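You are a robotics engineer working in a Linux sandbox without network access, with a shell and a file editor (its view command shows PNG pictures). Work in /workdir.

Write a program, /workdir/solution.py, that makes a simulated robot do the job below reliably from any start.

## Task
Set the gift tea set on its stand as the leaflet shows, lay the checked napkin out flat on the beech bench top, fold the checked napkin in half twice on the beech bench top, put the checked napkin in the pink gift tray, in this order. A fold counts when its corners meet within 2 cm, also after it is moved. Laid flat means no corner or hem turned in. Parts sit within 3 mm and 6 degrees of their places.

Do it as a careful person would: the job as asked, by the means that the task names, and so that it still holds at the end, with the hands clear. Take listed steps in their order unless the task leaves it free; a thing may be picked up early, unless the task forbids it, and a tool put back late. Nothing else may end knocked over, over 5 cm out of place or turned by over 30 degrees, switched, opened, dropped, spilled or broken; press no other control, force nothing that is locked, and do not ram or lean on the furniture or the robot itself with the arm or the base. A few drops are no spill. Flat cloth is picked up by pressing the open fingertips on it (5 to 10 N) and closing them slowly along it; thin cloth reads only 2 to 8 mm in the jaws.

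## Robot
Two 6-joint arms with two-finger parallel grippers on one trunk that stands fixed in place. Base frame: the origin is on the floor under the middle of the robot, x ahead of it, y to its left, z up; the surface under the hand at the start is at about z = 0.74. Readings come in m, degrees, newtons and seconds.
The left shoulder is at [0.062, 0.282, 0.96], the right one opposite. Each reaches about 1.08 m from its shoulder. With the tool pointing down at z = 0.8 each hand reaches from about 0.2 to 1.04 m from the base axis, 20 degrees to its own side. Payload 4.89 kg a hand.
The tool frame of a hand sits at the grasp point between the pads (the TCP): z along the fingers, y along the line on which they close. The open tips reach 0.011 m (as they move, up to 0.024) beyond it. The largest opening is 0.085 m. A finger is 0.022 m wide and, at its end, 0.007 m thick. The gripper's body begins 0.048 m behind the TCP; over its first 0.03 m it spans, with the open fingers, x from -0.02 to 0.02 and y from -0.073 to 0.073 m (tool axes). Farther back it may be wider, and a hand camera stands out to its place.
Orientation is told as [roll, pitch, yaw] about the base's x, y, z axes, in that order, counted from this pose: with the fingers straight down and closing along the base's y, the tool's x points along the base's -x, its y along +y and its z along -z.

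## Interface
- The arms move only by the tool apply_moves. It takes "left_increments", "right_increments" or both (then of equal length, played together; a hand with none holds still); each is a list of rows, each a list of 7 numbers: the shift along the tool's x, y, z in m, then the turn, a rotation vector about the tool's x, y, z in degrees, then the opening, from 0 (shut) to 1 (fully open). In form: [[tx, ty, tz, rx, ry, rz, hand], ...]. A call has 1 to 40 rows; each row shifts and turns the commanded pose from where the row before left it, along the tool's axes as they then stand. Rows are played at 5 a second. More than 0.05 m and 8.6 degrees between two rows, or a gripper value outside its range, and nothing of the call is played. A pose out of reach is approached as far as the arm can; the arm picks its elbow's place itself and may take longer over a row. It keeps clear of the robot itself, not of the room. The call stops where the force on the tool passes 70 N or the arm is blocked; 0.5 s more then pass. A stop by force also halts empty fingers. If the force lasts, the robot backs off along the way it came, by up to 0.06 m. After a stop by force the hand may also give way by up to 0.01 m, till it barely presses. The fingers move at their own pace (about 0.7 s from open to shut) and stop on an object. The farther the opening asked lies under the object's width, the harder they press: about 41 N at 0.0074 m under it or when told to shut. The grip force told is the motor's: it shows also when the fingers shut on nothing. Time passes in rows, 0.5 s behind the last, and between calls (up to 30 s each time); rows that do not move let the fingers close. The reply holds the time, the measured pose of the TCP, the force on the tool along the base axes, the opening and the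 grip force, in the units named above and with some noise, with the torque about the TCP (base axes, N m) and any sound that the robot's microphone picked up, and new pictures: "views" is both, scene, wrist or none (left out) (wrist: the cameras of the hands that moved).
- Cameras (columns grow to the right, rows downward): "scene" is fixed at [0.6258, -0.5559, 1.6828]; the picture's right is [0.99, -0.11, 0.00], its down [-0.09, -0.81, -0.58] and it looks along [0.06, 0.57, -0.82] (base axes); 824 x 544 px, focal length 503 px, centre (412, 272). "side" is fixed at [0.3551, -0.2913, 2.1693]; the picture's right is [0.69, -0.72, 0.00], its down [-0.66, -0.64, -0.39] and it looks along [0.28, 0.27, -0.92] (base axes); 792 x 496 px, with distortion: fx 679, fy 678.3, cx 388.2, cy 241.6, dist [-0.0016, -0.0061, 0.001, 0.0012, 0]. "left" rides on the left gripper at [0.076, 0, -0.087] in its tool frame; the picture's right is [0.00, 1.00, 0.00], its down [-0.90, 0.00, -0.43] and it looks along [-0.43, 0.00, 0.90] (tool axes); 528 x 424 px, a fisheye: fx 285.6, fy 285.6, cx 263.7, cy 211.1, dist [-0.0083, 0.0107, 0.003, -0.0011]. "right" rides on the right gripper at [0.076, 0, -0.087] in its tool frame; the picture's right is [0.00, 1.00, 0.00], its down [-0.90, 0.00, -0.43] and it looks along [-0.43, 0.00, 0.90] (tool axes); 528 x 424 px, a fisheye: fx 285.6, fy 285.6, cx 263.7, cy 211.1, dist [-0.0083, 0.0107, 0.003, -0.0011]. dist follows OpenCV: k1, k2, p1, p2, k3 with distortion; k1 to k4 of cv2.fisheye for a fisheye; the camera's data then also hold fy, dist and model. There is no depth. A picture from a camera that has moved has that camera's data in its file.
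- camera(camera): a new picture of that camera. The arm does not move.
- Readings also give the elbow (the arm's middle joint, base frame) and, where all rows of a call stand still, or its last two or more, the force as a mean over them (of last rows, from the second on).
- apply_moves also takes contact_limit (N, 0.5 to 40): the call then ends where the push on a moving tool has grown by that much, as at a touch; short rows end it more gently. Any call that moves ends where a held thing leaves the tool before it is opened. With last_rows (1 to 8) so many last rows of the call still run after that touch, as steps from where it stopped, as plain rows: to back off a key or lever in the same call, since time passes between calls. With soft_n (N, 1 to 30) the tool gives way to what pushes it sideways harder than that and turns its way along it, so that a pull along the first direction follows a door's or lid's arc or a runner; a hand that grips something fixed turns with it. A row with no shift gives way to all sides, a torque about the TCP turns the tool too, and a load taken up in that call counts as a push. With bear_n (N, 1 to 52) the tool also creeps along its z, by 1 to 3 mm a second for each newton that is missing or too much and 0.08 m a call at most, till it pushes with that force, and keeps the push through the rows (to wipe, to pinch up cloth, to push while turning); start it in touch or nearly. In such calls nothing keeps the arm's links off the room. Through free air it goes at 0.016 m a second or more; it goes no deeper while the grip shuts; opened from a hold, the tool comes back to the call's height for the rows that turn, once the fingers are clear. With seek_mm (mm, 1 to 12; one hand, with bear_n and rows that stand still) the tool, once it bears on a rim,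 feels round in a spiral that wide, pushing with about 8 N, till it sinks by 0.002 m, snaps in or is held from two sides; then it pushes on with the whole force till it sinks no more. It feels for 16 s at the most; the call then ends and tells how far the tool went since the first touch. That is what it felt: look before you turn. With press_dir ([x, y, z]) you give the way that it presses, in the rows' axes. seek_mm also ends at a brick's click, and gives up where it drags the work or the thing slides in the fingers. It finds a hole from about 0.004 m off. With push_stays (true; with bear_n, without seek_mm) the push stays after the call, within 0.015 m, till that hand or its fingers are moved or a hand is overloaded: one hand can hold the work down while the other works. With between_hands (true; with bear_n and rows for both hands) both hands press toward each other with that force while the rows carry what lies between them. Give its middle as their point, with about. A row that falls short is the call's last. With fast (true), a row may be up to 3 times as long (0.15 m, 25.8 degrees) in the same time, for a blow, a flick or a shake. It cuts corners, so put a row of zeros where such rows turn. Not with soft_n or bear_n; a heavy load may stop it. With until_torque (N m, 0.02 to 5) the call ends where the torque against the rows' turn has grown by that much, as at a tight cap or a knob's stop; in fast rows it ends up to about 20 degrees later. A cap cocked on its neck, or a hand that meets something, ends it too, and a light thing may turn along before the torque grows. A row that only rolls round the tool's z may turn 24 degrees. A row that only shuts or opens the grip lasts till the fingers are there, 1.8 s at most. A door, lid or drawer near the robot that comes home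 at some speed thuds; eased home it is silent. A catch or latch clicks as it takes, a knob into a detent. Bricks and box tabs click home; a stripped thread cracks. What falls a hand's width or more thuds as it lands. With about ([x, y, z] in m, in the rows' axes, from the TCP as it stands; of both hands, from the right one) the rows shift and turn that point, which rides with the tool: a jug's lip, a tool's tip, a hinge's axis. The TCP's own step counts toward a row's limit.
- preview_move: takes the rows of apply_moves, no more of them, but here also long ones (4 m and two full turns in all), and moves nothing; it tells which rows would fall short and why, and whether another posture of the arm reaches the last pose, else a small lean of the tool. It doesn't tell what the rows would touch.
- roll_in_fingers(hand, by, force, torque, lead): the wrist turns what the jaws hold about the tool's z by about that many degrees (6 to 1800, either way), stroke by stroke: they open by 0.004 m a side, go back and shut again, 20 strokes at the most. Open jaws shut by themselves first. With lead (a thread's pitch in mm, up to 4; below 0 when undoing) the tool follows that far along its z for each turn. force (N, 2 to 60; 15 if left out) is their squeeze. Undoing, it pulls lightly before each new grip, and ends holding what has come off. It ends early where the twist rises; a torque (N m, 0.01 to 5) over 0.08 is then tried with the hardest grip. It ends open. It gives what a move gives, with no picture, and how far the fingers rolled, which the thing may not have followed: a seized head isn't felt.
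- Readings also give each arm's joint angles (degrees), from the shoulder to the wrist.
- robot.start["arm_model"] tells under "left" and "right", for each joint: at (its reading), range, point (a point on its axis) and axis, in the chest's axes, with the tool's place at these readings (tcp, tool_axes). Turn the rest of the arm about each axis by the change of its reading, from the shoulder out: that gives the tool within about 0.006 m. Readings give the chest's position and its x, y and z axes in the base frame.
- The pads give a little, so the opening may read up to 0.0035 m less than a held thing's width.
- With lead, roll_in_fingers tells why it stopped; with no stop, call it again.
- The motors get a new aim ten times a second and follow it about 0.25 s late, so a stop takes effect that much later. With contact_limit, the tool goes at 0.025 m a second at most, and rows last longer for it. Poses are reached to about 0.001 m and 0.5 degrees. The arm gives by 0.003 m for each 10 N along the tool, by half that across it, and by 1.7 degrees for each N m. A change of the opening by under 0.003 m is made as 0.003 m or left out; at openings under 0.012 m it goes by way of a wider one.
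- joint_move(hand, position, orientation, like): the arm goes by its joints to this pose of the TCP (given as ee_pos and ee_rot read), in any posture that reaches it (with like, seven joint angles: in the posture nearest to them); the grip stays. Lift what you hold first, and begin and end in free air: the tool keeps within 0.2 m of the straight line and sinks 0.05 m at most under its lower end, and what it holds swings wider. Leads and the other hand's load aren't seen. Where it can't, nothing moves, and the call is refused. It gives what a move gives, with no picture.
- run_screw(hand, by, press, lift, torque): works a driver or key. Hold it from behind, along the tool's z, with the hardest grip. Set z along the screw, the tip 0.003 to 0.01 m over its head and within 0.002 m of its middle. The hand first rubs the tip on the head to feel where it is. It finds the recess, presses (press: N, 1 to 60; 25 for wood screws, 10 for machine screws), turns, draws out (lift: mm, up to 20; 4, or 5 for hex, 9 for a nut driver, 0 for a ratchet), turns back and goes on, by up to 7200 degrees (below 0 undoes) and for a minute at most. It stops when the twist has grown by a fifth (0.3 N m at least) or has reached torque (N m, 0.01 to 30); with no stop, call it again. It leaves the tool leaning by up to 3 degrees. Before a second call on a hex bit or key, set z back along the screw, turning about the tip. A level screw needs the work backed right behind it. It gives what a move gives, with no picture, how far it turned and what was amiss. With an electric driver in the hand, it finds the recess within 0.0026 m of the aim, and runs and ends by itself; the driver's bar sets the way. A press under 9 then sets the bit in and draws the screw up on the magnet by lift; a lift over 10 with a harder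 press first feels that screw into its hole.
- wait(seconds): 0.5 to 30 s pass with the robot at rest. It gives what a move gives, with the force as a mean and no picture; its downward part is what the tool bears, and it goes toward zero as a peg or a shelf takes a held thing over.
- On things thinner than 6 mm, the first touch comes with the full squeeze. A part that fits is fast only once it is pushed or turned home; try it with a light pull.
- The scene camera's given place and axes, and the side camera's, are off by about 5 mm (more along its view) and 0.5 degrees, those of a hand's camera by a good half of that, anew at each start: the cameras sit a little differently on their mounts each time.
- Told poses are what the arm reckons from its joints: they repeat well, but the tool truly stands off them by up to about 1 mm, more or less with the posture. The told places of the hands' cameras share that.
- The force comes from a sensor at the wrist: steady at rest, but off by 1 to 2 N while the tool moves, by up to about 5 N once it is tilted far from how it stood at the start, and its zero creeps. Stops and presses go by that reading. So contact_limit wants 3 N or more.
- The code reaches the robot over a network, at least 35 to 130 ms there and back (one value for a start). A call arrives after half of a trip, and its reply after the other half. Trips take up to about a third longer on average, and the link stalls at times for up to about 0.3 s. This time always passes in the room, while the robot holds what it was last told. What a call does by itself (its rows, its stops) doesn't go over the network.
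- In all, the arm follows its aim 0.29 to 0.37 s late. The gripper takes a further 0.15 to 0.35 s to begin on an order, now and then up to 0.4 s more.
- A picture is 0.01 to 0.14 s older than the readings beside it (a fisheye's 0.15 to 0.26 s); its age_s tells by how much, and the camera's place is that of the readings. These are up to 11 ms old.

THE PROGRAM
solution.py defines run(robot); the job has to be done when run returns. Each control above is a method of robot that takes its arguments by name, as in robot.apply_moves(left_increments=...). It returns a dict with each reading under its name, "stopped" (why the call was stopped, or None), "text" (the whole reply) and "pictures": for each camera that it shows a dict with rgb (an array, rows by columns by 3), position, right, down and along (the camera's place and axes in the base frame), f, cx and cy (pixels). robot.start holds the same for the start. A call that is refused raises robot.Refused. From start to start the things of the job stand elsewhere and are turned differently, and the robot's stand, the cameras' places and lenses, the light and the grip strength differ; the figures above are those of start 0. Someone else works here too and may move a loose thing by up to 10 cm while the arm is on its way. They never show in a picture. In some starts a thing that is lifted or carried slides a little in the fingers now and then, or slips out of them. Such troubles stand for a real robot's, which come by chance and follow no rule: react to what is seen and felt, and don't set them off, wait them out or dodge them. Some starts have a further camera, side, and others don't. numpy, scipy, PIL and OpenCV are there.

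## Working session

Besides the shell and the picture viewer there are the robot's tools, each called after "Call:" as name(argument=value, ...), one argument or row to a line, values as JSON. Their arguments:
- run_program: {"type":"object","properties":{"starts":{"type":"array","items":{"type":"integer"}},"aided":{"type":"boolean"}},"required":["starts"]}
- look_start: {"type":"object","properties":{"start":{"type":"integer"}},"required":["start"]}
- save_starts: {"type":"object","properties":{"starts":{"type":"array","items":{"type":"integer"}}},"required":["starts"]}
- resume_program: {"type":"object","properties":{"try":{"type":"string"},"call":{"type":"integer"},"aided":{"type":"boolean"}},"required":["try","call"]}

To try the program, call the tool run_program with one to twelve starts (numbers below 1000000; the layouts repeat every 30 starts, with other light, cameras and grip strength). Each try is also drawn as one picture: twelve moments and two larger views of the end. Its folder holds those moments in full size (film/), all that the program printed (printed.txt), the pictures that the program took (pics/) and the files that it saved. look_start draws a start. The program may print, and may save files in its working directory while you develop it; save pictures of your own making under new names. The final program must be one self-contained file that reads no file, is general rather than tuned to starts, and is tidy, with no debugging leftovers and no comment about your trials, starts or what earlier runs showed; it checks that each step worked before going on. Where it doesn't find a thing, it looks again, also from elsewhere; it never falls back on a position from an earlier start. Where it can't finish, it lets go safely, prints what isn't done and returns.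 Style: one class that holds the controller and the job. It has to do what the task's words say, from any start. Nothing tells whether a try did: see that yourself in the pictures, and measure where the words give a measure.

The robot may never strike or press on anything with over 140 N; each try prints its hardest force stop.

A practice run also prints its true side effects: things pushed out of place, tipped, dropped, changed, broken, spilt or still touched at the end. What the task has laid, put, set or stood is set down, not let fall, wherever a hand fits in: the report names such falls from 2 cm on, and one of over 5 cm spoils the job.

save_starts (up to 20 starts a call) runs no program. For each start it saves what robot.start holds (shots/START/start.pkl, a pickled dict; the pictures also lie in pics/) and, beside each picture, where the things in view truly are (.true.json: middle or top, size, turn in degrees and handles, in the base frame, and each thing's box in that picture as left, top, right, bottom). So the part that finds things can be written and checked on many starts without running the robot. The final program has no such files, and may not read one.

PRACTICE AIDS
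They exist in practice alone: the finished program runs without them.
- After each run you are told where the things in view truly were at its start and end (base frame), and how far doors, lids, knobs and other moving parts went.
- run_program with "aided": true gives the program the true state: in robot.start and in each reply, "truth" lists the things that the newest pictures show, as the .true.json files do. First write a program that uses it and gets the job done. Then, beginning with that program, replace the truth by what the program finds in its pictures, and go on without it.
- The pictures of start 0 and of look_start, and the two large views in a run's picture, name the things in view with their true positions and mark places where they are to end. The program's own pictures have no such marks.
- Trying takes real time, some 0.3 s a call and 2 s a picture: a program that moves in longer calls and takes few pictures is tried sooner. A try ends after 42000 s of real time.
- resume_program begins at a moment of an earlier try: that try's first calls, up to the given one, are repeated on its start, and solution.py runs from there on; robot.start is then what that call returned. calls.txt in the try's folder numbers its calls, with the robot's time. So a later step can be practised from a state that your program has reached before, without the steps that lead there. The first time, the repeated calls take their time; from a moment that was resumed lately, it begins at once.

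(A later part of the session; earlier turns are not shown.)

```bash
cd /workdir && cat src/f_cloth.py && cat src/h_job.py
```

```text
    # ------------------------------------------------------------------ seeing the napkin

    def outline(self, pictures, middle, half, cell):
        """The napkin round middle as seen from above: its border in steps of 1 mm, anticlockwise; or None."""
        image, seen, places = self.plan_view(pictures, middle - half, middle + half, cell, BENCH + 0.002)
        on_bench = (places[..., 0] > self.front) & (places[..., 1] > self.right_edge)
        mask = self.cloth_mask(image, seen & on_bench, cell)
        if not mask.any():
            return None
        cells = cv2.findContours(mask.astype(np.uint8), cv2.RETR_EXTERNAL, cv2.CHAIN_APPROX_NONE)[0][0][:, 0, ::-1]
        border = gaussian_filter1d(places[cells[:, 0], cells[:, 1]], 0.0012 / cell, axis=0, mode="wrap")
        border = border if np.cross(border, np.roll(border, -1, 0))[:, 2].sum() > 0 else border[::-1]
        way = np.r_[0, np.cumsum(np.linalg.norm(np.diff(border, axis=0), axis=1))]
        border = np.column_stack([np.interp(np.arange(0, way[-1], 0.001), way, column) for column in border.T])
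        seen[[0, -1]] = seen[:, [0, -1]] = False
        (xx, xy), (_, yy) = (np.gradient(slope) for slope in np.gradient(tones(image, 0.002 / cell)[0]))
        weave = (xx - yy + 2j * xy) ** 2 / (np.hypot(xx - yy, 2 * xy) + 1e-9)
        inner = grown(mask, -0.005 / cell)
        return {"border": border, "area": mask.sum() * cell ** 2, "middle": level(places[mask].mean(0), BENCH),
                "cut": places[mask & grown(~seen & on_bench, 3)], "inner": places[inner], "weave": weave[inner],
                "hidden": places[~seen | ~on_bench][::3]}

    def see_napkin(self, hands=("right", "left"), distance=0.44, whole=True):
        """The napkin's outline, from further viewpoints until all of it is in the pictures."""
        pictures, target, view = [], self.napkin, None
        for attempt in range(4):
            if target is not None:
                picture = self.look(hands, target, distance if attempt == 0 else 0.34, tilts=(5, 18, 30, 42))
                pictures += [picture] if picture else []
                view = self.outline(pictures, self.napkin, 0.36, 0.00125)
            if view is None and whole:
                pictures = self.overview(0.04 * attempt)
                view = self.outline(pictures, np.array([0.65, 0.0, BENCH]), 0.6, 0.002)
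            if view is not None:
                self.napkin = view["middle"]
                if len(view["cut"]) < 10 or not whole:
                    break
                target = level(view["cut"][len(view["cut"]) // 2] + self.napkin, 2 * BENCH) / 2
        if view is None:
            raise Trouble("the napkin was not found")
        return view

    @staticmethod
    def line_through(points):
        middle = points.mean(0)
        direction = np.linalg.svd(points - middle, full_matrices=False)[2][0]
        return middle, direction * np.sign(direction @ (points[-1] - points[0]))

    @staticmethod
    def crossing(a, b):
        return a[0] + a[1] * np.cross(b[0] - a[0], b[1])[2] / np.cross(a[1], b[1])[2]

    @staticmethod
    def along_checks(view, point, direction):
        """1 if the checks round the point run along the direction, -1 if they run slantwise to it."""
        weave = view["weave"][np.linalg.norm(view["inner"] - point, axis=1) < 0.02]
        return (weave.sum() * (direction[0] - 1j * direction[1]) ** 4).real / (np.abs(weave).sum() + 1e-9)

    def corners(self, view):
        """Corners of the napkin that lie free: right angles of the border whose legs follow the checks."""
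        border, found = view["border"], []
        for near, far in ((5, 26), (15, 42)):
            legs = [np.roll(border, -s * far, 0) - np.roll(border, -s * near, 0) for s in (1, -1)]
            opening = np.degrees(np.arctan2(np.cross(*legs)[:, 2], (legs[0] * legs[1]).sum(1)))
            crooked = 2 * (far - near) - 1000 * sum(np.linalg.norm(leg, axis=1) for leg in legs)
            chord = np.linalg.norm(np.roll(border, near, 0) - np.roll(border, -near, 0), axis=1)
            cost = np.abs(opening - 90) / 20 + crooked / 1.5
            candidates = np.flatnonzero(cost < 1.3)
            for i in candidates[np.argsort(cost[candidates] + 0.3 * chord[candidates] / (0.001 * near))]:
                lines = [self.line_through(border[(i + s * np.arange(near, far)) % len(border)]) for s in (1, -1)]
                point, inward = self.crossing(*lines), unit(lines[0][1] + lines[1][1])
                if any(np.linalg.norm(point - corner["point"]) < 0.025 for corner in found):
                    continue
                aligned = -self.along_checks(view, point + 0.027 * inward, inward)
                around = border[(i + np.arange(-20, 21)) % len(border)]
                tip = around[(around @ inward).argmin()]
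                hidden = len(view["hidden"]) and np.linalg.norm(view["hidden"] - tip, axis=1).min() < 0.012
                if aligned > 0.25 and not hidden:
                    found.append({"point": point, "tip": tip, "inward": inward, "hems": [line[1] for line in lines], "index": i,
                                  "quality": aligned - 0.3 * cost[i] - 20 * np.linalg.norm(point - tip)})
        return sorted(found, key=lambda corner: -corner["quality"])

    def quadrangle(self, view):
        """The four-sided figure that the border follows: its corners, how much each lacks, and the deepest bay."""
        border = view["border"]
        middle, yaw, sides = rectangle(border)
        lines, stretches = [], []
        for k in range(4):
            out, along = heading(yaw + 90 * k), heading(yaw + 90 * k + 90)
            depth, offset = sides[k % 2] / 2 - (border - middle) @ out, (border - middle) @ along
            stretch = (np.abs(offset) < max(0.03, sides[1 - k % 2] / 2 - 0.035)) & (depth < min(sides) / 2)
            if stretch.sum() < 40 or min(sides) < 0.07:
                return None
            points = border[stretch][np.argsort(offset[stretch])]
            keep = np.ones(len(points), bool)
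            for _ in range(3):
                line = self.line_through(points[keep])
                inside = (points - line[0]) @ np.cross(UP, line[1])
                keep = inside <= max(0.002, np.median(inside))
            lines.append(line)
            stretches.append(np.column_stack([points, inside]))
        points = np.array([self.crossing(a, b) for a, b in zip(lines, lines[1:] + lines[:1])])
        lack, stretches = np.linalg.norm(border - points[:, None], axis=-1).min(1), np.vstack(stretches)
        apart = (np.linalg.norm(stretches[:, None, :3] - points, axis=-1) > 0.015 + 1.6 * lack).all(1)
        return {"points": points, "lack": lack, "bay": np.full(4, stretches[apart, 3].max(initial=0.0)),
                "sides": np.linalg.norm(np.roll(points, -1, 0) - points, axis=1)}

    def see_closely(self, points, targets):
        """The figure with about these corners, in their order, from close looks straight down at the targets."""
        pictures = [self.look(SIDE, target, 0.22, tilts=(0, 12, 25)) for target in targets]
        view = self.outline([picture for picture in pictures if picture], points.mean(0), 0.25, 0.0008)
        shape = view and len(view["cut"]) < 10 and self.quadrangle(view) or self.quadrangle(self.see_napkin())
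        first = shape and np.linalg.norm(shape["points"] - points[0], axis=1).argmin()
        return shape and {key: np.roll(shape[key], -first, 0) for key in shape}

    def spots(self, view):
        """Where the napkin can be pinched: its corners, then other points at which the border sticks out."""
        border, spots = view["border"], self.corners(view)
        ahead, behind = np.roll(border, -18, 0) - border, np.roll(border, 18, 0) - border
        sharpness = np.cross(ahead, behind)[:, 2] / 0.018 ** 2
        for i in np.argsort(-sharpness):
            if sharpness[i] > -0.1 and all(np.linalg.norm(border[i] - spot["tip"]) > 0.04 for spot in spots):
                spots.append({"point": border[i], "tip": border[i], "inward": unit(np.cross(UP, ahead[i] - behind[i])),
                              "hems": [unit(ahead[i]), unit(behind[i])], "index": i, "quality": 0.3 * sharpness[i] - 1})
        return spots

    def hem_pairs(self, view, spots):
        """Pairs of spots, anticlockwise, with the border's length between them; those most likely joined by a hem first."""
        border, pairs = view["border"], []
        hemlike = [self.along_checks(view, point, unit(ahead - behind))
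                   for point, ahead, behind in zip(border[::10], np.roll(border, -6, 0)[::10], np.roll(border, 6, 0)[::10])]
        for a, b in itertools.permutations(spots, 2):
            steps = (b["index"] - a["index"]) % len(border)
            if 0.15 < np.linalg.norm(a["point"] - b["point"]) < 0.315 and steps < 400:
                passed = sum(25 < (spot["index"] - a["index"]) % len(border) < steps - 25 for spot in spots if spot["quality"] > -0.4)
                rank = a["quality"] + b["quality"] - 0.009 * max(0, abs(steps - 290) - 10) - 0.3 * passed
                rank += 0.7 * np.take(hemlike, a["index"] // 10 + np.arange(2, steps // 10 - 1), mode="wrap").mean()
                pairs.append((rank, a, b, steps / 1000))
        return sorted(pairs, key=lambda pair: -pair[0])

    # ------------------------------------------------------------------ handling the napkin

    def pinch_poses(self, spot, axes):
        """Poses above the spot, with the fingers down astride the napkin's border, and with them shut."""
        half = GATHER / 2 + 0.003
        down = self.touching(level(spot["tip"] + (GATHER - half) * spot["inward"], BENCH + 0.004), axes, 2 * half / JAWS)
        return (down[0] + 0.08 * UP, axes), down, (down[0] + (half - 0.006) * spot["inward"], axes)

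    def pinch_ways(self, hand, spot, leans=(0, 20, -20)):
        """Tool axes with which that hand can pinch there; to peel off a top layer, the outer finger stands lower."""
        sides = [s * np.cross(UP, spot["inward"]) for s in (1, -1)]
        ways = [turn(sides[1], 10 * self.peeling) @ tool(side, side, lean) for lean in leans for side in sides]
        return [axes for axes in ways if all(reach(hand, *pose) for pose in self.pinch_poses(spot, axes))
                and self.clear({hand: self.pinch_poses(spot, axes)[1]}, 0.5)]

    def tip_offset(self, hand, spot, radius):
        """How far the napkin's tip lies from the spot, as that hand's camera sees it; None if not within the radius."""
        view = self.outline([self.shoot(hand)], spot["tip"], 0.07, 0.0007)
        offsets = view["border"] - spot["tip"] if view else np.ones((1, 3))
        offsets = offsets[np.linalg.norm(offsets, axis=1) < radius + 0.003]
        if len(offsets) < 10:
            return None
        offset = offsets[np.argmin(offsets @ spot["inward"] + 0.4 * np.abs(offsets @ np.cross(UP, spot["inward"])))]
        self.log('offset',hand,offset,spot['tip'])
        return level(offset) if np.linalg.norm(offset) < radius else None

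    def pinch(self, grips, exact=False):
        """Pinches the napkin (hand -> spot, axes); the inner finger stays where it is set down.

        Unless the spots are exact, they are corrected by a look from close by."""
        self.travel({hand: self.pinch_poses(*grip)[0] for hand, grip in grips.items()}, 0.5, BENCH + 0.08)
        poses = {}
        for hand, (spot, axes) in grips.items():
            offset = self.tip_offset(hand, spot, 0.022)
            if offset is None:
                raise Trouble("the napkin is not where it was seen")
            poses[hand] = self.pinch_poses({**spot, "tip": spot["tip"] + offset * (not exact)}, axes)
        self.move({hand: [self.to(opening=(GATHER + 0.006) / JAWS), self.to(down[0] + 0.02 * UP), self.to(*down, rows=2)]
                   for hand, (_, down, _) in poses.items()}, 0.03)
        self.gather({hand: shut[0] - down[0] for hand, (_, down, shut) in poses.items()}, 7)

    def gather(self, shifts, force):
        """Presses the open fingertips on the cloth, shuts them slowly as the hands shift, and lifts a little."""
        self.move({hand: [self.to(rows=4), self.to(self.pose(hand)[0] + shift, opening=0.12, rows=4), self.to(opening=0)]
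                   for hand, shift in shifts.items()}, bear_n=force)
        self.move({hand: [self.to(self.pose(hand)[0] + 0.015 * UP, rows=2)] for hand in shifts})
        self.log('pinched',{h:self.width(h) for h in shifts})
        if not all(self.holding(hand) for hand in shifts):
            raise Trouble("a pinch came up empty")

    def fetch(self, view):
        """Pinches the napkin well inside its border, wherever it lies, and brings it to the free strip of the bench."""
        points = view["inner"][::40]
        room = np.minimum(np.linalg.norm(points[:, None] - view["border"][::4], axis=-1).min(1),
                          np.abs(box_gap(points - UP / 2, self.tray, TRAY)))
        self.park(*SIDE)
        for point, hand, lean, bearing in itertools.product(points[np.argsort(0.1 * points[:, 0] - room)[:60:10]], ("right", "left"), (0, 20, 35), (180, 0)):
            above, down = (self.touching(level(point, BENCH + z), tool(heading(bearing), heading(180), lean), 0.5) for z in (0.05, 0.0))
            if self.carriable([{hand: above}, {hand: down}]) and self.clear({hand: down}, 0.5, tray=False) and self.route({hand: above}):
                self.log('fetch',point,lean,hand,bearing)
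                self.travel({hand: above}, 0.5)
                self.go(hand, self.to(*down), step=0.004, contact_limit=3)
                self.gather({hand: np.zeros(3)}, 5)
                self.go(hand, self.to(level(self.pose(hand)[0] - [0.1, 0, 0], BENCH + 0.2)), step=0.03)
                return self.put_down()
        raise Trouble("the napkin is out of reach")

    def follow(self, stations, step=0.03):
        self.move({hand: [self.to(*station[hand]) for station in stations] for hand in stations[0]}, step)

    @staticmethod
    def release(station, back=0.045):
        """Stations by which leaning hands lift the upper finger off the cloth and draw the lower one out from under it."""
        return [{hand: (p + 0.015 * np.sign(axes[2, 1]) * axes[:, 1] - out * unit(level(axes[:, 2])) + up * UP, axes)
                 for hand, (p, axes) in station.items()} for out, up in ((0, 0), (back, 0.003), (back, 0.045))]

    def let_go(self, station, retreat, back=0.045):
        """Opens the hands that stand at the station, and withdraws them to the retreat."""
        opened, out, raised = self.release(station, back)
        self.move({hand: [self.to(level(station[hand][0], opened[hand][0][2]), opening=0.1), self.to(*opened[hand], 0.35, 2),
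                          self.to(rows=3), self.to(*out[hand], rows=4), self.to(*raised[hand], rows=2), self.to(*retreat[hand])]
                   for hand in station})

    def put_down(self):
        """Brings whatever cloth the hands still hold back onto the bench and lets go of it there."""
< truncated lines 227-257 >
....035, 0.75), (0.305, 0.008, 1), (0.325, 0.005, 1))]

    def plan_spread(self, grips, hems):
        """How to spread the napkin from these pinches, with the hems that lead from each to the other; or None."""
        sides = {hand: -np.sign(grips[hand][1][:, 0] @ hems[hand]) for hand in SIDE}
        poses = {hand: self.pinch_poses(*grip)[2] for hand, grip in grips.items()}
        tips = {hand: p + TIP * axes[:, 2] for hand, (p, axes) in poses.items()}
        across, middle = level(tips["left"] - tips["right"]), (tips["left"] + tips["right"]) / 2
        gap = min(np.linalg.norm(across), 0.22)
        middle = np.array([np.clip(middle[0], self.front + 0.12, self.front + 0.3), self.lane - 0.02, BENCH + 0.22])
        rise = [{hand: (p + 0.04 * UP, axes) for hand, (p, axes) in poses.items()}, {}]
        for hand, side in sides.items():
            out = SIDE[hand] * unit(across)
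            rise[1][hand] = self.touching(middle + out * gap / 2, tool(side * out, out, 20))
        if not self.free(poses) or not self.carriable(rise):
            return None
        ends, hangs = ((45, 45), (30, 42), (45, 32), (15, 35), (60, 35)), ((90, 30), (45, 35), (10, 30))
        for end, beyond, hang in itertools.product(ends, (self.beyond, 0), hangs):
            stations = self.spread_stations(sides, 0.25, (*hang, *end, beyond))
            way = rise[1:] + stations + self.release(stations[-1]) + stations[4:5]
            if all(map(self.clear, way[-5:-1])) and self.carriable(way) and self.rehearse(rise[:1] + way):
                return sides, rise, (*hang, *end, beyond), gap
        return None

    def spread(self, sides, rise, style, gap):
        """With the napkin in both hands: pulls it straight between them and lays it out."""
        self.follow(rise + self.spread_stations(sides, gap, style)[:1], 0.04)
        pulls = []
        for gap in (gap, *np.arange(gap + 0.01, 0.272, 0.008)):
            self.follow(self.spread_stations(sides, gap, style)[:1])
            self.move({hand: [self.to(rows=4)] for hand in SIDE})
            pulls.append((self.force("right") - self.force("left"))[1] / 2)
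            if pulls[-1] - np.median(pulls) > 1.0:
                break
        self.log('gap',gap,np.array(pulls),style,sides)
        stations = self.spread_stations(sides, gap - 0.004, style)
        self.follow(stations[1:3], 0.035)
        self.follow(stations[3:], 0.025)
        self.let_go(stations[-1], stations[4])
        self.napkin = np.array([self.front + 0.2, self.lane, BENCH])

    def spread_by_pair(self, pairs, crosswise):
        """Spreads the napkin from the ends of a hem that lies straight. False if there is none in reach.

        A hem that lies across the bench is preferred if crosswise, else one that runs away from the robot."""
        choices = []
        for rank, a, b, length in pairs:
            if np.linalg.norm(a["point"] - b["point"]) > max(0.88 * length, 0.22) and rank > pairs[0][0] - 0.9:
                for ends in (((a, 0), (b, 1)), ((b, 1), (a, 0))):
                    across = unit(ends[0][0]["point"] - ends[1][0]["point"])[1]
                    bonus = 0.15 * (ends[0][0] is a) + (0.2 if crosswise else -0.8) * abs(across) + 0.1 * across
                    choices += [(rank + bonus, dict(zip(SIDE, ends)))] * int(across > -0.4)
        for rank, ends in sorted(choices, key=lambda choice: -choice[0])[:10]:
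            for both in itertools.product(*(self.pinch_ways(hand, ends[hand][0]) for hand in SIDE)):
                grips = {hand: (ends[hand][0], axes) for hand, axes in zip(SIDE, both)}
                plan = self.plan_spread(grips, {hand: spot["hems"][leg] for hand, (spot, leg) in ends.items()})
                if plan:
                    self.log('pair',rank,[(c['tip'],round(c['quality'],2)) for c,_ in ends.values()])
                    self.pinch(grips)
                    self.spread(*plan)
                    return True
        return False

    def draw_out(self, leads, view):
        """The right hand draws the napkin along the bench by one of these corners (spot, hem) and keeps hold of it."""
        self.park("left")
        for (spot, hem), x, bearing in itertools.product(leads, (0.17, 0.24), (90, 60, 120)):
            goal = np.array([self.front + x, max(self.lane - 0.15, self.right_edge + 0.12), BENCH])
            twist = Rotation.from_rotvec(swing(hem, heading(bearing))).as_matrix()
            moved = {**spot, "tip": goal, "inward": twist @ spot["inward"]}
            taut = np.linalg.norm(view["border"] - goal, axis=1).max() > 0.31
            path = [(0.12, 0.06)] if taut else [(0.27, 0.25), (0.27, 0.38), (0.2, 0.24), (0.09, 0.09)]
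            for axes in self.pinch_ways("right", spot):
                above, _, shut = self.pinch_poses(spot, axes)
                end = tool(twist @ axes[:, 0])
                stations = [(shut[0] + 0.05 * UP, axes), *(self.touching(goal + [0, y, z], end) for y, z in path),
                            (self.pinch_poses(moved, end)[2][0] + 0.012 * UP, end)]
                stations = [{"right": pose} for pose in stations]
                if self.carriable(stations) and self.route({"right": above}, BENCH + 0.08):
                    self.log('draw',spot['tip'],spot['quality'],taut,bearing)
                    self.pinch({"right": (spot, axes)})
                    self.follow(stations, 0.03)
                    self.napkin = goal + [0, 0.17, 0]
                    return (moved, end), twist @ hem
        raise Trouble("the napkin is out of reach")

    def spread_by_second(self, grip, hem):
        """With one corner in the right hand: the left takes the corner that trails behind it, and both spread the napkin."""
        held, choices = grip[0]["tip"] + GATHER * grip[0]["inward"], []
        for spot in self.spots(self.see_napkin(["left"], 0.38, whole=False)):
            chord = level(held - spot["point"])
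            leg = min(spot["hems"], key=lambda leg: angle(leg, chord))
            if 0.17 < np.linalg.norm(chord) < 0.31:
                choices.append((spot["quality"] - 10 * abs(np.linalg.norm(chord) - 0.27) - angle(leg, chord) / 60, spot, leg))
        for _, spot, leg in sorted(choices, key=lambda choice: -choice[0])[:4]:
            for axes in self.pinch_ways("left", spot):
                plan = self.plan_spread({"left": (spot, axes), "right": grip}, {"left": leg, "right": hem})
                if plan and self.route({"left": self.pinch_poses(spot, axes)[0]}, BENCH + 0.08):
                    self.log('second',_,spot['tip'],spot['quality'])
                    self.pinch({"left": (spot, axes)})
                    self.spread(*plan)
                    return
        raise Trouble("no second corner is in reach")

    def settle(self, spot, stroke, bend, height):
        """Strokes a curled corner outward with the open fingers, presses it down and bends its crease back with half a pinch."""
        corner, inward, opening, ways = spot["tip"], spot["inward"], 0.034 / JAWS, []
        for hand, side, lean in itertools.product(SIDE, (1, -1), (0, 20, -20)):
            axes = tool(side * np.cross(UP, inward), np.cross(UP, inward), lean)
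            poses = [self.touching(level(corner + (0.027 + d) * inward, BENCH + z), axes, opening)
                     for d, z in ((stroke, 0.04), (stroke, height), (0, height))]
            if all(reach(hand, *pose) for pose in poses) and self.clear({hand: poses[2]}, opening):
                ways.append((self.effort(hand, poses[0]) + 5 * abs(lean), hand, poses))
        if not ways:
            raise Trouble("a corner of the napkin is out of reach")
        _, hand, poses = min(ways, key=lambda way: way[0])
        self.travel({hand: poses[0]}, opening, BENCH + 0.05)
        self.go(hand, self.to(*poses[1], rows=3), self.to(*poses[2]), step=0.008)
        self.go(hand, self.to(rows=5), self.to(self.pose(hand)[0] + bend / 2 * inward, opening=opening - bend / JAWS, rows=2),
                self.to(rows=3), bear_n=7)
        self.go(hand, self.to(self.pose(hand)[0] + 0.04 * UP, rows=4))

    def settle_corners(self, shape, which, layers):
        for i in which:
            self.settle(self.corner_of(shape["points"], i), 0.02 + 2 * min(shape["lack"][i], 0.04), 0.011, 0.0015 + 0.0035 * layers)

    @staticmethod
    def corner_of(points, i):
        return {"tip": points[i], "inward": unit(unit(points[i - 1] - points[i]) + unit(points[(i + 1) % 4] - points[i]))}

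    def flatten(self, shape, slack):
        """Strokes the corners of the spread napkin out. Returns them once none is turned in; None if one stays so."""
        far = shape["points"][:, 0] > shape["points"][:, 0].mean()
        curled = far | (shape["lack"] > 0.014)
        for stroke in range(4):
            self.settle_corners(shape, np.flatnonzero(curled), 1)
            worst, shape = shape["lack"].max(), self.see_closely(shape["points"], shape["points"])
            if not self.spread_out(shape, slack + 0.003):
                break
            curled = shape["lack"] > np.where(far, 0.0145, 0.0115) + slack / 2 - 0.001 * (stroke == 0)
            self.log('close',shape['points'],shape['lack'],shape['sides']); self.nap('close')
            if not curled.any():
                return shape["points"]
            if stroke and shape["lack"].max() > max(0.018, worst - 0.003):
                break
        return None

    @staticmethod
    def spread_out(shape, slack):
        """Whether this figure is that of the whole napkin, give or take its corners."""
        return (shape and shape["bay"].max() < 0.008 + slack and np.abs(shape["sides"] - NAPKIN).max() < 0.011 + slack
                and shape["lack"].max() < 0.042)

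    def open_up(self, view, stalled):
        """Spreads the napkin once, from the likeliest ends of a hem; the longer it has stayed the same, the more freely."""
        spots, crumpled = self.spots(view), view["area"] < 0.06
        self.peeling = crumpled and stalled % 2 == 1
        pairs = self.hem_pairs(view, spots)
        likely = [pair for pair in pairs if not crumpled or pair[0] > 0.1 + 0.5 * stalled]
        if not self.spread_by_pair(likely, crumpled or stalled % 2 == 0):
            leads = [min((a, a["hems"][0]), (b, b["hems"][1]), key=lambda lead: lead[0]["tip"][1]) for rank, a, b, _ in pairs[:3] if rank > -0.3]
            leads += [(spot, hem) for spot in spots for hem in spot["hems"]]
            self.spread_by_second(*self.draw_out(leads[stalled % 4:], view))

    def lay_out(self):
        """Gets the napkin to lie flat, and returns its four corners."""
        stalled, troubles, area = 0, 0, 0.0
        for attempt in range(40):
            if troubles > 8 or self.reading["time_s"] > TIME_LIMIT:
                break
            try:
                view, slack, self.peeling = self.see_napkin(), min(0.0006 * attempt, 0.008), False
                shape = self.quadrangle(view)
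                self.log('area',round(view['area']/0.09,3),shape and (shape['lack'],round(shape['bay'][0],4),shape['sides']))
                if self.spread_out(shape, slack):
                    points = self.flatten(shape, slack)
                    if points is not None:
                        return points
                    view = self.see_napkin()
                if troubles % 4 == 3 or box_gap(view["middle"], self.tray, TRAY) < 0.02:
                    self.fetch(view)
                    area = 0.0
                else:
                    stalled, area = stalled + 1 if abs(view["area"] - area) < 0.12 * area else 0, view["area"]
                    self.open_up(view, stalled)
                troubles = 0
            except (Trouble, ValueError) as trouble:
                self.log('TROUBLE',repr(trouble))
                troubles += 1
                self.put_down()
        raise TimeoutError("the napkin could not be laid flat")

    def make_room(self):
        """Chooses the strip of bench for the napkin, farther back on a near bench, and slides the tray out of it."""
        ends = [place[0][1] - np.abs(turn(UP, place[1])[1, :2]) @ size[:2] for place, size in ((self.stand, STAND), (self.board, BOARD))]
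        self.lane, self.beyond = min(ends[0] - 0.235, ends[1] - 0.22, 0.0), np.clip(0.435 - self.front, 0, 0.05)
        self.park("left")
        border = self.see_napkin()["border"][::10]
        corner = np.array([self.front + self.beyond + 0.565, self.right_edge + 0.135, BENCH])
        self.slide_tray((corner, 0.0), border[box_gap(border, self.tray, TRAY) > 0])

    # ------------------------------------------------------------------ the job

    def pack_napkin(self):
        """Folds the napkin and puts it into the tray. A step that fails is repeated once; then all is begun anew."""
        steps, done, failures = (self.make_room, self.fold_first, self.fold_second, self.put_in_tray), 0, []
        while done < len(steps):
            try:
                steps[done]()
                done += 1
            except (Trouble, ValueError) as trouble:
                self.log('TROUBLE step',done,repr(trouble))
                if len(failures) == 14 or self.reading["time_s"] > TIME_LIMIT:
                    raise
                self.put_down()
                failures.append(done)
                self.leniency = 0.0005 * len(failures)
                done = 0 if failures[-2:] == [done, done] else done

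    def return_tray(self):
        """Slides the tray back to where it stood, if it was moved."""
        if self.tray_home:
            self.park("left")
            self.slide_tray(self.tray_home, np.zeros((0, 3)), (90, 0, 180, 270))

    def succeeds(self, step, otherwise):
        """Does a step. If it fails, lets go of what the hands hold and prints what is not done."""
        try:
            step()
            return True
        except Exception as trouble:
            self.log(__import__('traceback').format_exc())
            print(f"Not done: {otherwise} ({trouble}).")
            if self.reading["left_gripper_force"] > 8 and self.opening["left"] > 0.1:
                self.let_go_part()
            self.put_down()
        return False

    def run(self):
        """Does the steps of the job in their order, then looks whether all of it still holds."""
        if self.succeeds(self.begin_tea, "the tea set is not on its stand, and the napkin is not folded"):
            self.tag='cloth'
            packed = self.succeeds(self.pack_napkin, "the napkin is not folded and in the tray")
            self.succeeds(self.return_tray, "the tray is not back in its place")
            if packed:
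                self.succeeds(self.check_tray, "the napkin no longer lies folded in the tray")
            self.nap('end'); self.tag=''
            self.heap = self.heap[:0]
            self.succeeds(self.set_tea, "the tea set is no longer in place on its stand")
        self.succeeds(lambda: self.park(*SIDE), "the hands are not clear of the bench")
```

```bash
cd /workdir && sed -n 222,262p src/f_cloth.py && cat src/a_head.py | sed -n 1,90p
```

```text
                          self.to(rows=3), self.to(*out[hand], rows=4), self.to(*raised[hand], rows=2), self.to(*retreat[hand])]
                   for hand in station})

    def put_down(self):
        """Brings whatever cloth the hands still hold back onto the bench and lets go of it there."""
        holders = [hand for hand in SIDE if self.holding(hand)]
        with contextlib.suppress(Trouble):
            if holders and max(self.pose(hand)[0][2] for hand in holders) > BENCH + 0.07:
                if len(holders) == 1:
                    self.go(OTHER[holders[0]], self.to(opening=0.4), self.to(rows=3))
                    self.park(OTHER[holders[0]])
                self.napkin = np.array([self.front + 0.2, self.lane, BENCH])
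                places = {hand: self.napkin + [0.1, 0.1 * SIDE[hand] * (len(holders) - 1), 0.035] for hand in holders}
                self.move({hand: [self.to(level(places[hand], BENCH + 0.22), tool(self.pose(hand)[1][:, 0])),
                                  self.to(places[hand])] for hand in holders}, 0.03)
        for hand in SIDE:
            with contextlib.suppress(Trouble):
                if self.opening[hand] < 0.3 or self.pose(hand)[0][2] < BENCH + 0.06:
                    self.go(hand, self.to(self.pose(hand)[0] + 0.01 * UP), self.to(opening=max(0.4, self.opening[hand])),
                            self.to(rows=3), self.to(self.pose(hand)[0] + 0.06 * UP, rows=3))

    def spread_stations(self, sides, gap, style):
        """Stations of both hands as they hang the napkin before the bench's edge and draw it onto the top."""
        hang_bearing, hang_lean, diagonal, lean, beyond = style

        def station(x, z, share):
            poses = {}
            for hand, side in sides.items():
                s, roll = SIDE[hand], diagonal * share
                axes = tool(side * heading(s * (90 + roll)), heading(s * (hang_bearing + share * (diagonal - hang_bearing))),
                            hang_lean + share * (lean - hang_lean))
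                poses[hand] = self.touching(np.array([self.front + x + share * beyond, self.lane + s * gap / 2, BENCH + z]), axes)
            return poses

        return [station(*step) for step in ((0.12, 0.31, 0), (-0.05, 0.31, 0), (-0.05, 0.2, 0), (0.03, 0.17, 0), (0.14, 0.1, 0.3),
                                            (0.24, 0.035, 0.75), (0.305, 0.008, 1), (0.325, 0.005, 1))]

    def plan_spread(self, grips, hems):
        """How to spread the napkin from these pinches, with the hems that lead from each to the other; or None."""
        sides = {hand: -np.sign(grips[hand][1][:, 0] @ hems[hand]) for hand in SIDE}
        poses = {hand: self.pinch_poses(*grip)[2] for hand, grip in grips.items()}
"""Sets the gift tea set on its stand, then lays out, folds and trays the checked napkin."""
import contextlib
import functools
import itertools

import cv2
import numpy as np
from scipy.ndimage import gaussian_filter1d, map_coordinates
from scipy.optimize import least_squares, minimize
from scipy.spatial.transform import Rotation

UP = np.array([0.0, 0.0, 1.0])
SIDE = {"left": 1, "right": -1}
OTHER = {"left": "right", "right": "left"}

# The robot: lengths in m, openings as fractions of the widest one.
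JAWS = 0.085
TIP = 0.024
CAMERA = np.array([0.076, 0.0, -0.087])
JOINT_LOW = np.array([-165, -42, 16, -60, 22, -170])
JOINT_HIGH = np.array([165, 105, 154, 265, 158, 170])
LINK_RADII = np.array([0.06, 0.06, 0.05, 0.05, 0.05, 0.045, 0.035, 0.035, 0.02])
PAD_EDGES = np.array([[[12.4, 42.6, -21.3], [12.4, 42.6, 1.7]], [[8.9, 43.1, 10.7], [8.9, 47.6, 10.7]],
                      [[-4.6, 42.6, 10.7], [6.4, 42.6, 10.7]]]) / 1000

# The things of the job: half length, half width and height.
BENCH, BENCH_SIDES = 0.74, (0.78, 1.25)
STAND = (0.1, 0.058, 0.014)
BOARD = (0.115, 0.07, 0.013)
TRAY = (0.11, 0.11, 0.022)
NAPKIN = 0.297
SEATS = np.array([[0.0, 0.0245], [-0.072, -0.0315], [-0.024, -0.0315], [0.024, -0.0315], [0.072, -0.0315]])
SEAT_RADII = np.array([0.0194, 0.0157, 0.0157, 0.0157, 0.0157])

# Sideways shifts for looking again, the length of cloth that a pinch gathers, and the seconds after which to give up.
SHIFTS = (0.0, 0.07, -0.07)
GATHER = 0.036
TIME_LIMIT = 5000


def unit(v):
    v = np.asarray(v, float)
    return v / (np.linalg.norm(v) + 1e-12)


def level(v, z=0.0):
    """The point over or under v at the height z."""
    return np.array([v[0], v[1], z], float)


def heading(degrees):
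    return np.array([np.cos(np.radians(degrees)), np.sin(np.radians(degrees)), 0.0])


def bearing_of(v):
    return np.degrees(np.arctan2(v[1], v[0]))


def angle(a, b):
    return np.degrees(np.arccos(np.clip(unit(a) @ unit(b), -1, 1)))


def turn(axis, degrees):
    return Rotation.from_rotvec(unit(axis) * np.radians(degrees)).as_matrix()


def swing(a, b):
    """The shortest turn that takes the direction a to b, as a rotation vector."""
    return unit(np.cross(a, b)) * np.radians(angle(a, b))


def tool(camera_side, toward=UP, lean=0.0):
    """Axes of a tool that points down, its body then leaned toward a level direction."""
    x = unit(level(camera_side))
    axes = np.column_stack([x, np.cross(-UP, x), -UP])
    return turn(np.cross(UP, toward), lean) @ axes if lean else axes


def project(picture, points):
    """Pixels at which a hand camera shows the points."""
    q = (points - picture["position"]) @ picture["axes"]
    r = np.hypot(q[..., 0], q[..., 1]) + 1e-12
    t = np.arctan2(r, q[..., 2])
    k, t2 = picture["dist"], t * t
    scale = t * (1 + t2 * (k[0] + t2 * (k[1] + t2 * (k[2] + t2 * k[3])))) / r
    return q[..., :2] * scale[..., None] * picture["focal"] + picture["centre"]


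def tones(image, blur=0.7):
    """Blueness, greenness and brightness of an image in which the beech is grey."""
```

```bash
cd /workdir && cat src/b_motion.py && cat src/e_tray.py && cat mk.sh && ls dev runs | head -150
```

```text
class Trouble(Exception):
    """A step could not be done as planned."""


class TeaSetJob:
    """Controller of the two arms and the job that they do."""

    def __init__(self, robot):
        self.robot = robot
        self.reading = robot.start
        self.opening = {hand: 1.0 for hand in SIDE}
        self.mount = {hand: CAMERA for hand in SIDE}
        self.balance = {hand: np.ones(3, np.float32) for hand in SIDE}
        self.front = self.right_edge = self.leaflet = self.stand = self.board = None
        self.tray = self.tray_home = self.napkin = self.heap = None
        self.lane = self.beyond = self.spine = self.length = None
        self.peeling, self.leniency = False, 0.0
        self.loose, self.placed, self.failed, self.play = [], {}, [], PLAY

    # ------------------------------------------------------------------ motion

    def pose(self, hand):
        turned = Rotation.from_euler("xyz", self.reading[hand + "_ee_rot"], degrees=True).as_matrix()
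        return np.array(self.reading[hand + "_ee_pos"], float), turned @ np.diag([-1.0, 1.0, -1.0])

    def width(self, hand):
        return self.reading[hand + "_opening"]

    def holding(self, hand):
        return self.opening[hand] < 0.05 and self.width(hand) > 0.0007

    def force(self, hand):
        return np.array(self.reading[hand + "_contact_force"], float)

    @staticmethod
    def to(p=None, axes=None, opening=None, rows=1):
        """A waypoint; what is left out stays as it is."""
        return p, axes, opening, rows

    def rows_for(self, ways, step, degrees):
        """The rows that play the hands' waypoints together, and the places at which they end."""
        now = {hand: (self.pose(hand), self.opening[hand]) for hand in ways}
        rows = {hand: [] for hand in ways}
        for waypoints in itertools.zip_longest(*ways.values(), fillvalue=self.to()):
            goals, count = {}, 1
            for hand, (p, axes, opening, least) in zip(ways, waypoints):
                start, was = now[hand]
                goal = (start[0] if p is None else p, start[1] if axes is None else axes)
                goals[hand] = (goal, was if opening is None else float(np.clip(opening, 0, 1)))
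                tilt, roll = turns(hand, start, goal)
                count = max(count, least, int(np.ceil(np.linalg.norm(goal[0] - start[0]) / step)),
                            int(np.ceil(np.hypot(np.degrees(np.linalg.norm(tilt)), roll) / degrees)))
            for hand, (goal, opening) in goals.items():
                poses = between(hand, now[hand][0], goal, np.linspace(0, 1, count + 1))
                for (p, axes), (p1, axes1), g in zip(poses, poses[1:], np.linspace(now[hand][1], opening, count + 1)[1:]):
                    spin = Rotation.from_matrix(axes.T @ axes1).as_rotvec(degrees=True)
                    rows[hand].append([float(v) for v in (*((p1 - p) @ axes), *spin, g)])
            now = goals
        return rows, {hand: now[hand][0][0] for hand in ways}

    def move(self, ways, step=0.04, degrees=8.0, **options):
        """Plays the hands' waypoints together. True if a touch ended the move early."""
        rows, ends = self.rows_for(ways, step, degrees)
        for first in range(0, max(map(len, rows.values())), 40):
            chunk = {hand + "_increments": rows[hand][first:first + 40] for hand in ways}
            self.reading = self.robot.apply_moves(**chunk, **options)
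            for hand in ways:
                self.opening[hand] = chunk[hand + "_increments"][-1][6]
            if self.reading["stopped"]:
                if "contact_limit" in options:
                    return True
                raise Trouble("a move was stopped: " + self.reading["stopped"])
        for hand, p in ends.items():
            if not options and np.linalg.norm(self.pose(hand)[0] - p) > 0.008:
                raise Trouble(f"the {hand} hand fell short of its place")
        return False

    def go(self, hand, *waypoints, **options):
        return self.move({hand: list(waypoints)}, **options)

    def free(self, poses):
        """Whether the arms reach these poses, clear of each other, the bench, the walls round it and the leaflet."""
        arms = {hand: reach(hand, *poses[hand]) if hand in poses else arm(hand, *self.pose(hand)) for hand in SIDE}
        if any(arms[hand] is None for hand in poses):
            return False
        for hand in poses:
            points, radii = link_points(arms[hand][1])
            if self.front and (points[:, :2] + radii[:, None] + 0.03 - [self.front, self.right_edge] > BENCH_SIDES).any():
                return False
            points, radii = points[:-14], radii[:-14]
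            over_bench = points[:, 1] + radii + 0.03 > (self.right_edge or -1)
            if (points[:, 2] - radii < BENCH)[over_bench].any() or (self.leaflet_gap(points) < radii + 0.005).any():
                return False
        return None in arms.values() or arm_gap(arms["left"][1], arms["right"][1]) > 0.014

    def leaflet_gap(self, points):
        """Distance of the points from the wedge that the leaning leaflet fills."""
        if self.leaflet is None:
            return np.ones(points.shape[:-1])
        foot, back, half = self.leaflet
        q = points - foot
        return np.max([0.59 * q[..., 2] - 0.81 * q @ back, np.abs(q @ np.cross(UP, back)) - half, q[..., 2] - 0.27], 0)

    def passable(self, stations):
        """Whether the way through these stations (each: hand -> pose) is free."""
        if not all(self.free(station) for station in stations[1:]):
            return False
        for a, b in zip(stations, stations[1:]):
            ways = {hand: between(hand, a[hand], b[hand], np.linspace(0, 1, 7)[1:-1]) for hand in b}
            if not all(self.free(dict(zip(ways, poses))) for poses in zip(*ways.values())):
                return False
        return True

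    @staticmethod
    def aloft(pose, floor):
        """The pose, raised till all of the gripper is above the floor."""
        p, axes = pose
        lowest = p[2] + min((gripper_points(opening, 1) @ axes[2]).min() for opening in (0, 1))
        return p + max(0.0, floor - lowest) * UP, axes

    def route(self, goals, floor=BENCH + 0.1):
        """Stations that take the hands to their goals over everything on the bench, or None."""
        start = {hand: self.pose(hand) for hand in goals}
        lifted, above = ({hand: self.aloft(poses[hand], floor) for hand in goals} for poses in (start, goals))
        rest = {hand: np.array([0.5, 0.3 * SIDE[hand], floor + 0.1]) for hand in goals}
        resting = [{hand: (rest[hand], tool(poses[hand][1][:, 0])) for hand in goals} for poses in (lifted, above)]
        for start, first in itertools.product(([lifted], [lifted, *resting]), (None, *goals)[:2 * len(goals) - 1]):
            stations = start + ([{**start[-1], first: above[first]}] if first else []) + [above, goals]
            if self.passable(stations):
                return stations
        return None

    def rehearse(self, stations):
        """False if the robot itself foresees that it would fall short of one of these stations."""
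        way = self.route(stations[0])
        if way:
            rows, _ = self.rows_for({hand: [self.to(*station[hand]) for station in way + stations] for hand in way[0]}, 1.0, 100)
            with contextlib.suppress(self.robot.Refused):
                text = self.robot.preview_move(**{hand + "_increments": rows[hand] for hand in rows})["text"]
                self.log('preview',len(way),len(stations),[len(r) for r in rows.values()],text[:330])
                return "fall short" not in text
        self.log('no preview',bool(way))
        return True

    def travel(self, goals, opening=None, floor=BENCH + 0.1):
        stations = self.route(goals, floor)
        if stations is None:
            self.park(*(OTHER[hand] for hand in goals))
            stations = self.route(goals, floor)
        if stations is None:
            raise Trouble("no free way for the arm")
        self.move({hand: [self.to(*station[hand], opening if i else None) for i, station in enumerate(stations)]
                   + [self.to(rows=2)] for hand in goals})

    def ways_aside(self, hand):
        """A free way that takes the hand to its resting place beside the work, or None; and the plainest way there."""
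        place, now = np.array([0.45, 0.47 * SIDE[hand], 1.0]), self.pose(hand)
        start = self.aloft(now, BENCH + 0.07)
        upright = tool(start[1][:, 0])
        goals = [(place, tool(side)) for side in (upright[:, 0], heading(180), heading(90 * SIDE[hand]))]
        detours = [[], [(start[0] + 0.03 * UP, upright)], [(np.array([0.6, start[0][1] + 0.1 * SIDE[hand], 0.93]), upright)]]
        ways = [[start, *detour, goal] for detour in detours for goal in goals]
        return next((way for way in ways if self.passable([{hand: pose} for pose in [now, *way]])), None), ways[4]

    def park(self, *hands):
        for hand in (hand for hand in hands if not self.holding(hand)):
            way, blind = self.ways_aside(hand)
            if np.linalg.norm(self.pose(hand)[0] - blind[-1][0]) > 0.01:
                other = None if way else self.ways_aside(OTHER[hand])[0]
                if other and not self.holding(OTHER[hand]):
                    self.go(OTHER[hand], *(self.to(*pose) for pose in other))
                    way = self.ways_aside(hand)[0]
                try:
                    self.go(hand, *(self.to(*pose) for pose in way or blind))
                except Trouble:
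                    self.swing_to(hand, blind[-1][0])

    def swing_to(self, hand, place):
        """Leaves it to the robot to find a way for the empty hand to this place."""
        try:
            self.reading = self.robot.joint_move(hand=hand, position=place.tolist(), orientation=[0, 0, 0], like=self.robot.start[hand + "_joint angles"])
        except self.robot.Refused as refusal:
            raise Trouble(f"the {hand} arm cannot get out of the way") from refusal

    def effort(self, hand, pose):
        """How far the joints have to go to this pose, in degrees."""
        a, b = arm(hand, *self.pose(hand)), arm(hand, *pose)
        return np.abs(a[0] - b[0]).max() + 0.3 * abs(b[0][5]) if a and b else 360.0

    # ------------------------------------------------------------------ pictures

    def shoot(self, hand):
        return self.develop(hand, self.robot.camera(camera=hand)["pictures"][hand])

    def develop(self, hand, raw):
        """A hand camera's picture with its calibrated place and a mask of what the gripper leaves visible."""
        p, axes = self.pose(hand)
        picture = {"rgb": raw["rgb"] * self.balance[hand], "hand": hand, "tool": (p, axes), "dist": raw["dist"],
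                   "focal": np.array([raw["f"], raw["fy"]]), "centre": np.array([raw["cx"], raw["cy"]]),
                   "position": p + axes @ self.mount[hand], "axes": np.column_stack([raw["right"], raw["down"], raw["along"]])}
        rows, columns = np.indices(raw["rgb"].shape[:2])
        seen = (np.hypot(columns - raw["cx"], rows - raw["cy"]) < 1.02 * raw["f"]).astype(np.uint8)
        sections = gripper_sections(np.clip(self.width(hand) / JAWS, 0, 1))[:-1]
        for a, b, side in ((a, b, side) for a, b in zip(sections, sections[1:]) for side in (-1, 1)):
            corners = [(x * (s[2] + 0.001), side * y, s[3] + 0.001) for s in (a, b) for x in (-1, 1)
                       for y in np.linspace(s[0] - 0.002, s[1] + 0.003, 4)]
            pixels = project(picture, p + np.array(corners) @ axes.T)
            cv2.fillConvexPoly(seen, cv2.convexHull(pixels.round().astype(np.int32)), 0)
        picture["seen"] = seen
        return picture

    def calibrate(self, pictures):
        """Finds where a camera truly sits from the edges of the open fingers in its pictures."""
        first = pictures[0]
        p, axes = first["tool"]
        shade = np.mean([np.log(cv2.GaussianBlur(picture["rgb"][..., 0], (0, 0), 0.8) + 4) for picture in pictures], 0)
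        edges = np.linspace(PAD_EDGES[:, 0], PAD_EDGES[:, 1], 12)
        points = p + np.stack([edges, edges * [1, -1, 1]]) @ axes.T
        along = np.diff(project(first, points[:, [0, -1]]), axis=1)
        across = along[..., ::-1] * [1, -1] / np.linalg.norm(along, axis=-1, keepdims=True)
        across *= np.array([[-1, 1, 1], [1, -1, -1]])[:, None, :, None]

        def dullness(millimetres):
            pixels = project({**first, "position": p + axes @ CAMERA + first["axes"] @ millimetres / 1000}, points)
            light, dark = (map_coordinates(shade, (pixels + s * across).T[::-1], order=1) for s in (1, -1))
            return -np.sqrt(np.maximum((light - dark).mean(1), 0)).sum()

        rough = min(itertools.product(range(-9, 10), range(-9, 10), range(-12, 13, 2)), key=dullness)
        fine = minimize(dullness, rough, method="Nelder-Mead", options={"initial_simplex": rough + np.eye(4, 3)})
        self.mount[first["hand"]] = CAMERA + first["axes"] @ fine.x / 1000 @ axes
        for picture in pictures:
            picture["position"] = joined(picture["tool"], (self.mount[first["hand"]], np.eye(3)))[0]

    @staticmethod
    def viewpoint(target, distance, bearing, tilt):
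        """Tool pose whose camera sees the target from that bearing, tilt degrees off the vertical."""
        side = heading(bearing)
        axes = tool(side, side, tilt - 15)
        return target - axes @ (CAMERA + distance * np.array([-0.259, 0, 0.966])), axes

    def look(self, hands, target, distance, bearings=range(0, 360, 45), tilts=(5, 15, 30)):
        """A picture of the target from the handiest of these viewpoints, or None."""
        for tilt in tilts:
            options = [(hand, self.viewpoint(target, distance, bearing, tilt)) for hand in hands for bearing in bearings]
            options = [(hand, pose) for hand, pose in options if reach(hand, *pose)]
            for hand, pose in sorted(options, key=lambda option: self.effort(*option)):
                if np.linalg.norm(level(self.pose(OTHER[hand])[0] - target)) < 0.27 or not self.route({hand: pose}):
                    self.park(OTHER[hand])
                if self.route({hand: pose}):
                    self.travel({hand: pose}, 1.0)
                    return self.shoot(hand)
        return None

    @staticmethod
    def plan_view(pictures, low, high, cell, z=BENCH):
        """The plane at height z as seen from straight above: colours, what was seen, and the cells' places."""
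        x, y = np.meshgrid(np.arange(low[0], high[0], cell), np.arange(low[1], high[1], cell), indexing="ij")
        places = np.stack([x, y, np.full_like(x, z)], -1)
        image, best = np.ones(places.shape, np.float32), np.zeros(x.shape)
        for picture in pictures:
            u, v = project(picture, places).astype(np.float32).transpose(2, 0, 1)
            rays = picture["position"] - places
            steep = rays[..., 2] / (rays ** 2).sum(-1) * cv2.remap(picture["seen"], u, v, cv2.INTER_NEAREST)
            better = steep > best
            image[better] = cv2.remap(picture["rgb"], u, v, cv2.INTER_LINEAR, borderMode=cv2.BORDER_REPLICATE)[better]
            best = np.maximum(best, steep)
        return image, best > 0, places

    # ------------------------------------------------------------------ the tray

    @staticmethod
    def touching(point, axes, opening=0.0):
        """Pose with the middle of the fingertips over the point and the lower fingertip at its height."""
        tips = gripper_points(opening, 1)[:18] @ axes[2]
        return level(point - tip_reach(opening) * axes[:, 2], point[2] - tips.min()), axes

    def clear(self, poses, opening=0.2, tray=True):
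        """Whether the grippers at these poses keep off the tea set, the board, the leaflet and the tray."""
        boxes = [(self.stand, (*STAND[:2], 0.085), 0.015), (self.board, BOARD, 0.005)] + [(self.tray, TRAY, 0.006)] * tray
        for p, axes in poses.values():
            points = p + gripper_points(opening, 0.02) @ axes.T
            if (self.leaflet_gap(points) < 0.01).any() or any(box_gap(points, *box[:2]).min() < box[2] for box in boxes):
                return False
        return True

    def see_tray(self):
        picture = self.look(["right"], self.tray[0], 0.36, (180, 135, 225, 90, 270), (10, 25, 40))
        found = (self.find_tray([picture]) if picture else None) or self.find_tray(self.overview())
        if found is None:
            raise Trouble("the tray was not found")
        self.tray = found[0], self.tray[1] + (found[1] - self.tray[1] + 45) % 90 - 45

    def tray_way(self, goal, cloth):
        """Places that take the tray to the goal, round these points of the cloth and round the leaflet."""
        rim = TRAY[0] * np.array([heading(a) / np.abs(heading(a)).max() for a in range(0, 360, 9)])
        start, end = (np.array([*middle[:2], yaw]) for middle, yaw in (self.tray, goal))

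        def places(a, b):
            return [(level(place, BENCH), place[2]) for place in np.linspace(a, b, 10)]

        def cost(a, b):
            gaps = np.array([(box_gap(cloth, place, TRAY).min(initial=1.0), self.leaflet_gap(place[0] + rim @ turn(UP, -place[1])).min())
                             for place in places(a, b)])
            return np.linalg.norm((b - a) * [1, 1, 0.001]) * (1 + np.mean((np.maximum(0, 0.025 - gaps) / [0.0005, 0.002]) ** 2))

        shifts = itertools.product(np.arange(-0.14, 0.13, 0.02), np.arange(-0.08, 0.09, 0.02), (0, -15, 15, -30, 30))
        via = min(((start + end) / 2 + shift for shift in shifts), key=lambda via: cost(start, via) + cost(via, end))
        return places(start, via)[::3] + places(via, end)[3::3]

    def slide_tray(self, goal, cloth, walls=(180, 90, 270, 0)):
        """Takes the tray by one of these walls and slides it past the cloth to the goal; notes where it stood when first taken."""
        for _ in range(5):
            self.see_tray()
            if np.linalg.norm(self.tray[0] - goal[0]) < 0.012 and abs(goal[1] - self.tray[1]) < 6:
                return
            places = self.tray_way(goal, cloth)
            for wall, side in itertools.product(walls, (-90, 90)):
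                poses = [self.touching(middle + (TRAY[0] - 0.003) * heading(yaw + wall) + 0.011 * UP, tool(heading(yaw + wall + side)))
                         for middle, yaw in places]
                stations = [{"right": pose} for pose in (self.aloft(poses[0], BENCH + 0.05), *poses)]
                if self.carriable(stations) and all(self.clear(station, 0.4, tray=False) for station in stations) and self.rehearse(stations):
                    self.log('tray way',wall,side,places[::3])
                    break
            else:
                raise Trouble("the tray is out of reach")
            self.travel(stations[0], 0.32)
            if not self.go("right", self.to(*poses[0]), step=0.005, contact_limit=4):
                self.go("right", self.to(opening=0.1, rows=4), self.to(opening=0.02), self.to(rows=3))
                self.log('tray grip',self.width('right'),self.reading['right_gripper_force'])
                if self.reading["right_gripper_force"] > 3:
                    self.tray_home, self.tray = self.tray_home or self.tray, goal
                    with contextlib.suppress(Trouble):
                        self.go("right", *(self.to(*pose) for pose in poses[1:]), step=0.015, degrees=4)
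                self.go("right", self.to(opening=0.25), self.to(rows=3))
            self.go("right", self.to(self.pose("right")[0] + 0.04 * UP), step=0.02)
        raise Trouble("the tray could not be moved to its place")

    def carriable(self, stations):
        """Whether the way is free and the tools roll the short way round on it."""
        return self.passable([stations[0], *stations]) and all(
            abs(turns(hand, a[hand], b[hand])[1]) < 175 for a, b in zip(stations, stations[1:]) for hand in b)
cat src/[a-y]_*.py dev/log.py dev/$1.py > solution.py
python3 dev/state.py $2 $3 >> solution.py
python3 -m py_compile solution.py
dev:
L30.pkl
base.py
base2.py
cam.py
e1.py
e10.py
e11.py
e2.py
e3.py
e4.py
e5.py
e6.py
e7.py
e8.py
e9.py
ed.py
f_cloth_arcfold.txt
f_cloth_ridge.txt
g_fold_ridge.txt
g_fold_strip.txt
g_fold_wipe.txt
kin.py
ll.py
log.py
m1.py
m10.py
m11.py
m12.py
m13.py
m2.py
m3.py
m4.py
m5.py
m6.py
m7.py
m8.py
m9.py
nl.sh
off.py
rl.sh
rm.py
rm.sh
sim.py
state.py
strip.py
t_70.py
t_79.py
t_after.py
t_aim.py
t_bias.py
t_c.py
t_cal.py
t_camoff.py
t_close.py
t_col.py
t_cor.py
t_cor2.py
t_dry.py
t_edge.py
t_edge2.py
t_edge3.py
t_ex.py
t_f1.py
t_f2.py
t_fetch.py
t_fing.py
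t_first.py
t_fit0.py
t_fit1.py
t_flow.py
t_fold.py
t_fold2.py
t_fold3.py
t_fold4.py
t_folded.py
t_home.py
t_id.py
t_last.py
t_leaf.py
t_lies.py
t_lo.py
t_load.py
t_mask.py
t_mid.py
t_noplan.py
t_pair.py
t_pair0.py
t_parts.py
t_peek.py
t_plan.py
t_plan2.py
t_plan3.py
t_plan4.py
t_plan5.py
t_plan6.py
t_plan7.py
t_rand.py
t_raw.py
t_rel.py
t_restand.py
t_ridge.py
t_s.py
t_sc.py
t_scene.py
t_seat.py
t_second.py
t_seq.py
t_shape.py
t_short.py
t_split.py
t_stall.py
t_stand.py
t_stock.py
t_stock2.py
t_stock30.py
t_survey.py
t_tab.py
t_tips.py
t_top.py
t_twist.py
t_views.py
t_w.py
t_wall.py
t_way.py
t_why.py
t_x4.py
t_yaw.py
t_z.py
tl.sh
tools.py
v.sh
x1.py
x1v.sh
x2.py
x3.py
x4.py
x5.py
x6.py
xl.sh
xv.sh
xx.py

runs:
004_start6
005_start6
006_start6
007_start36
007_start6
008_start15
```

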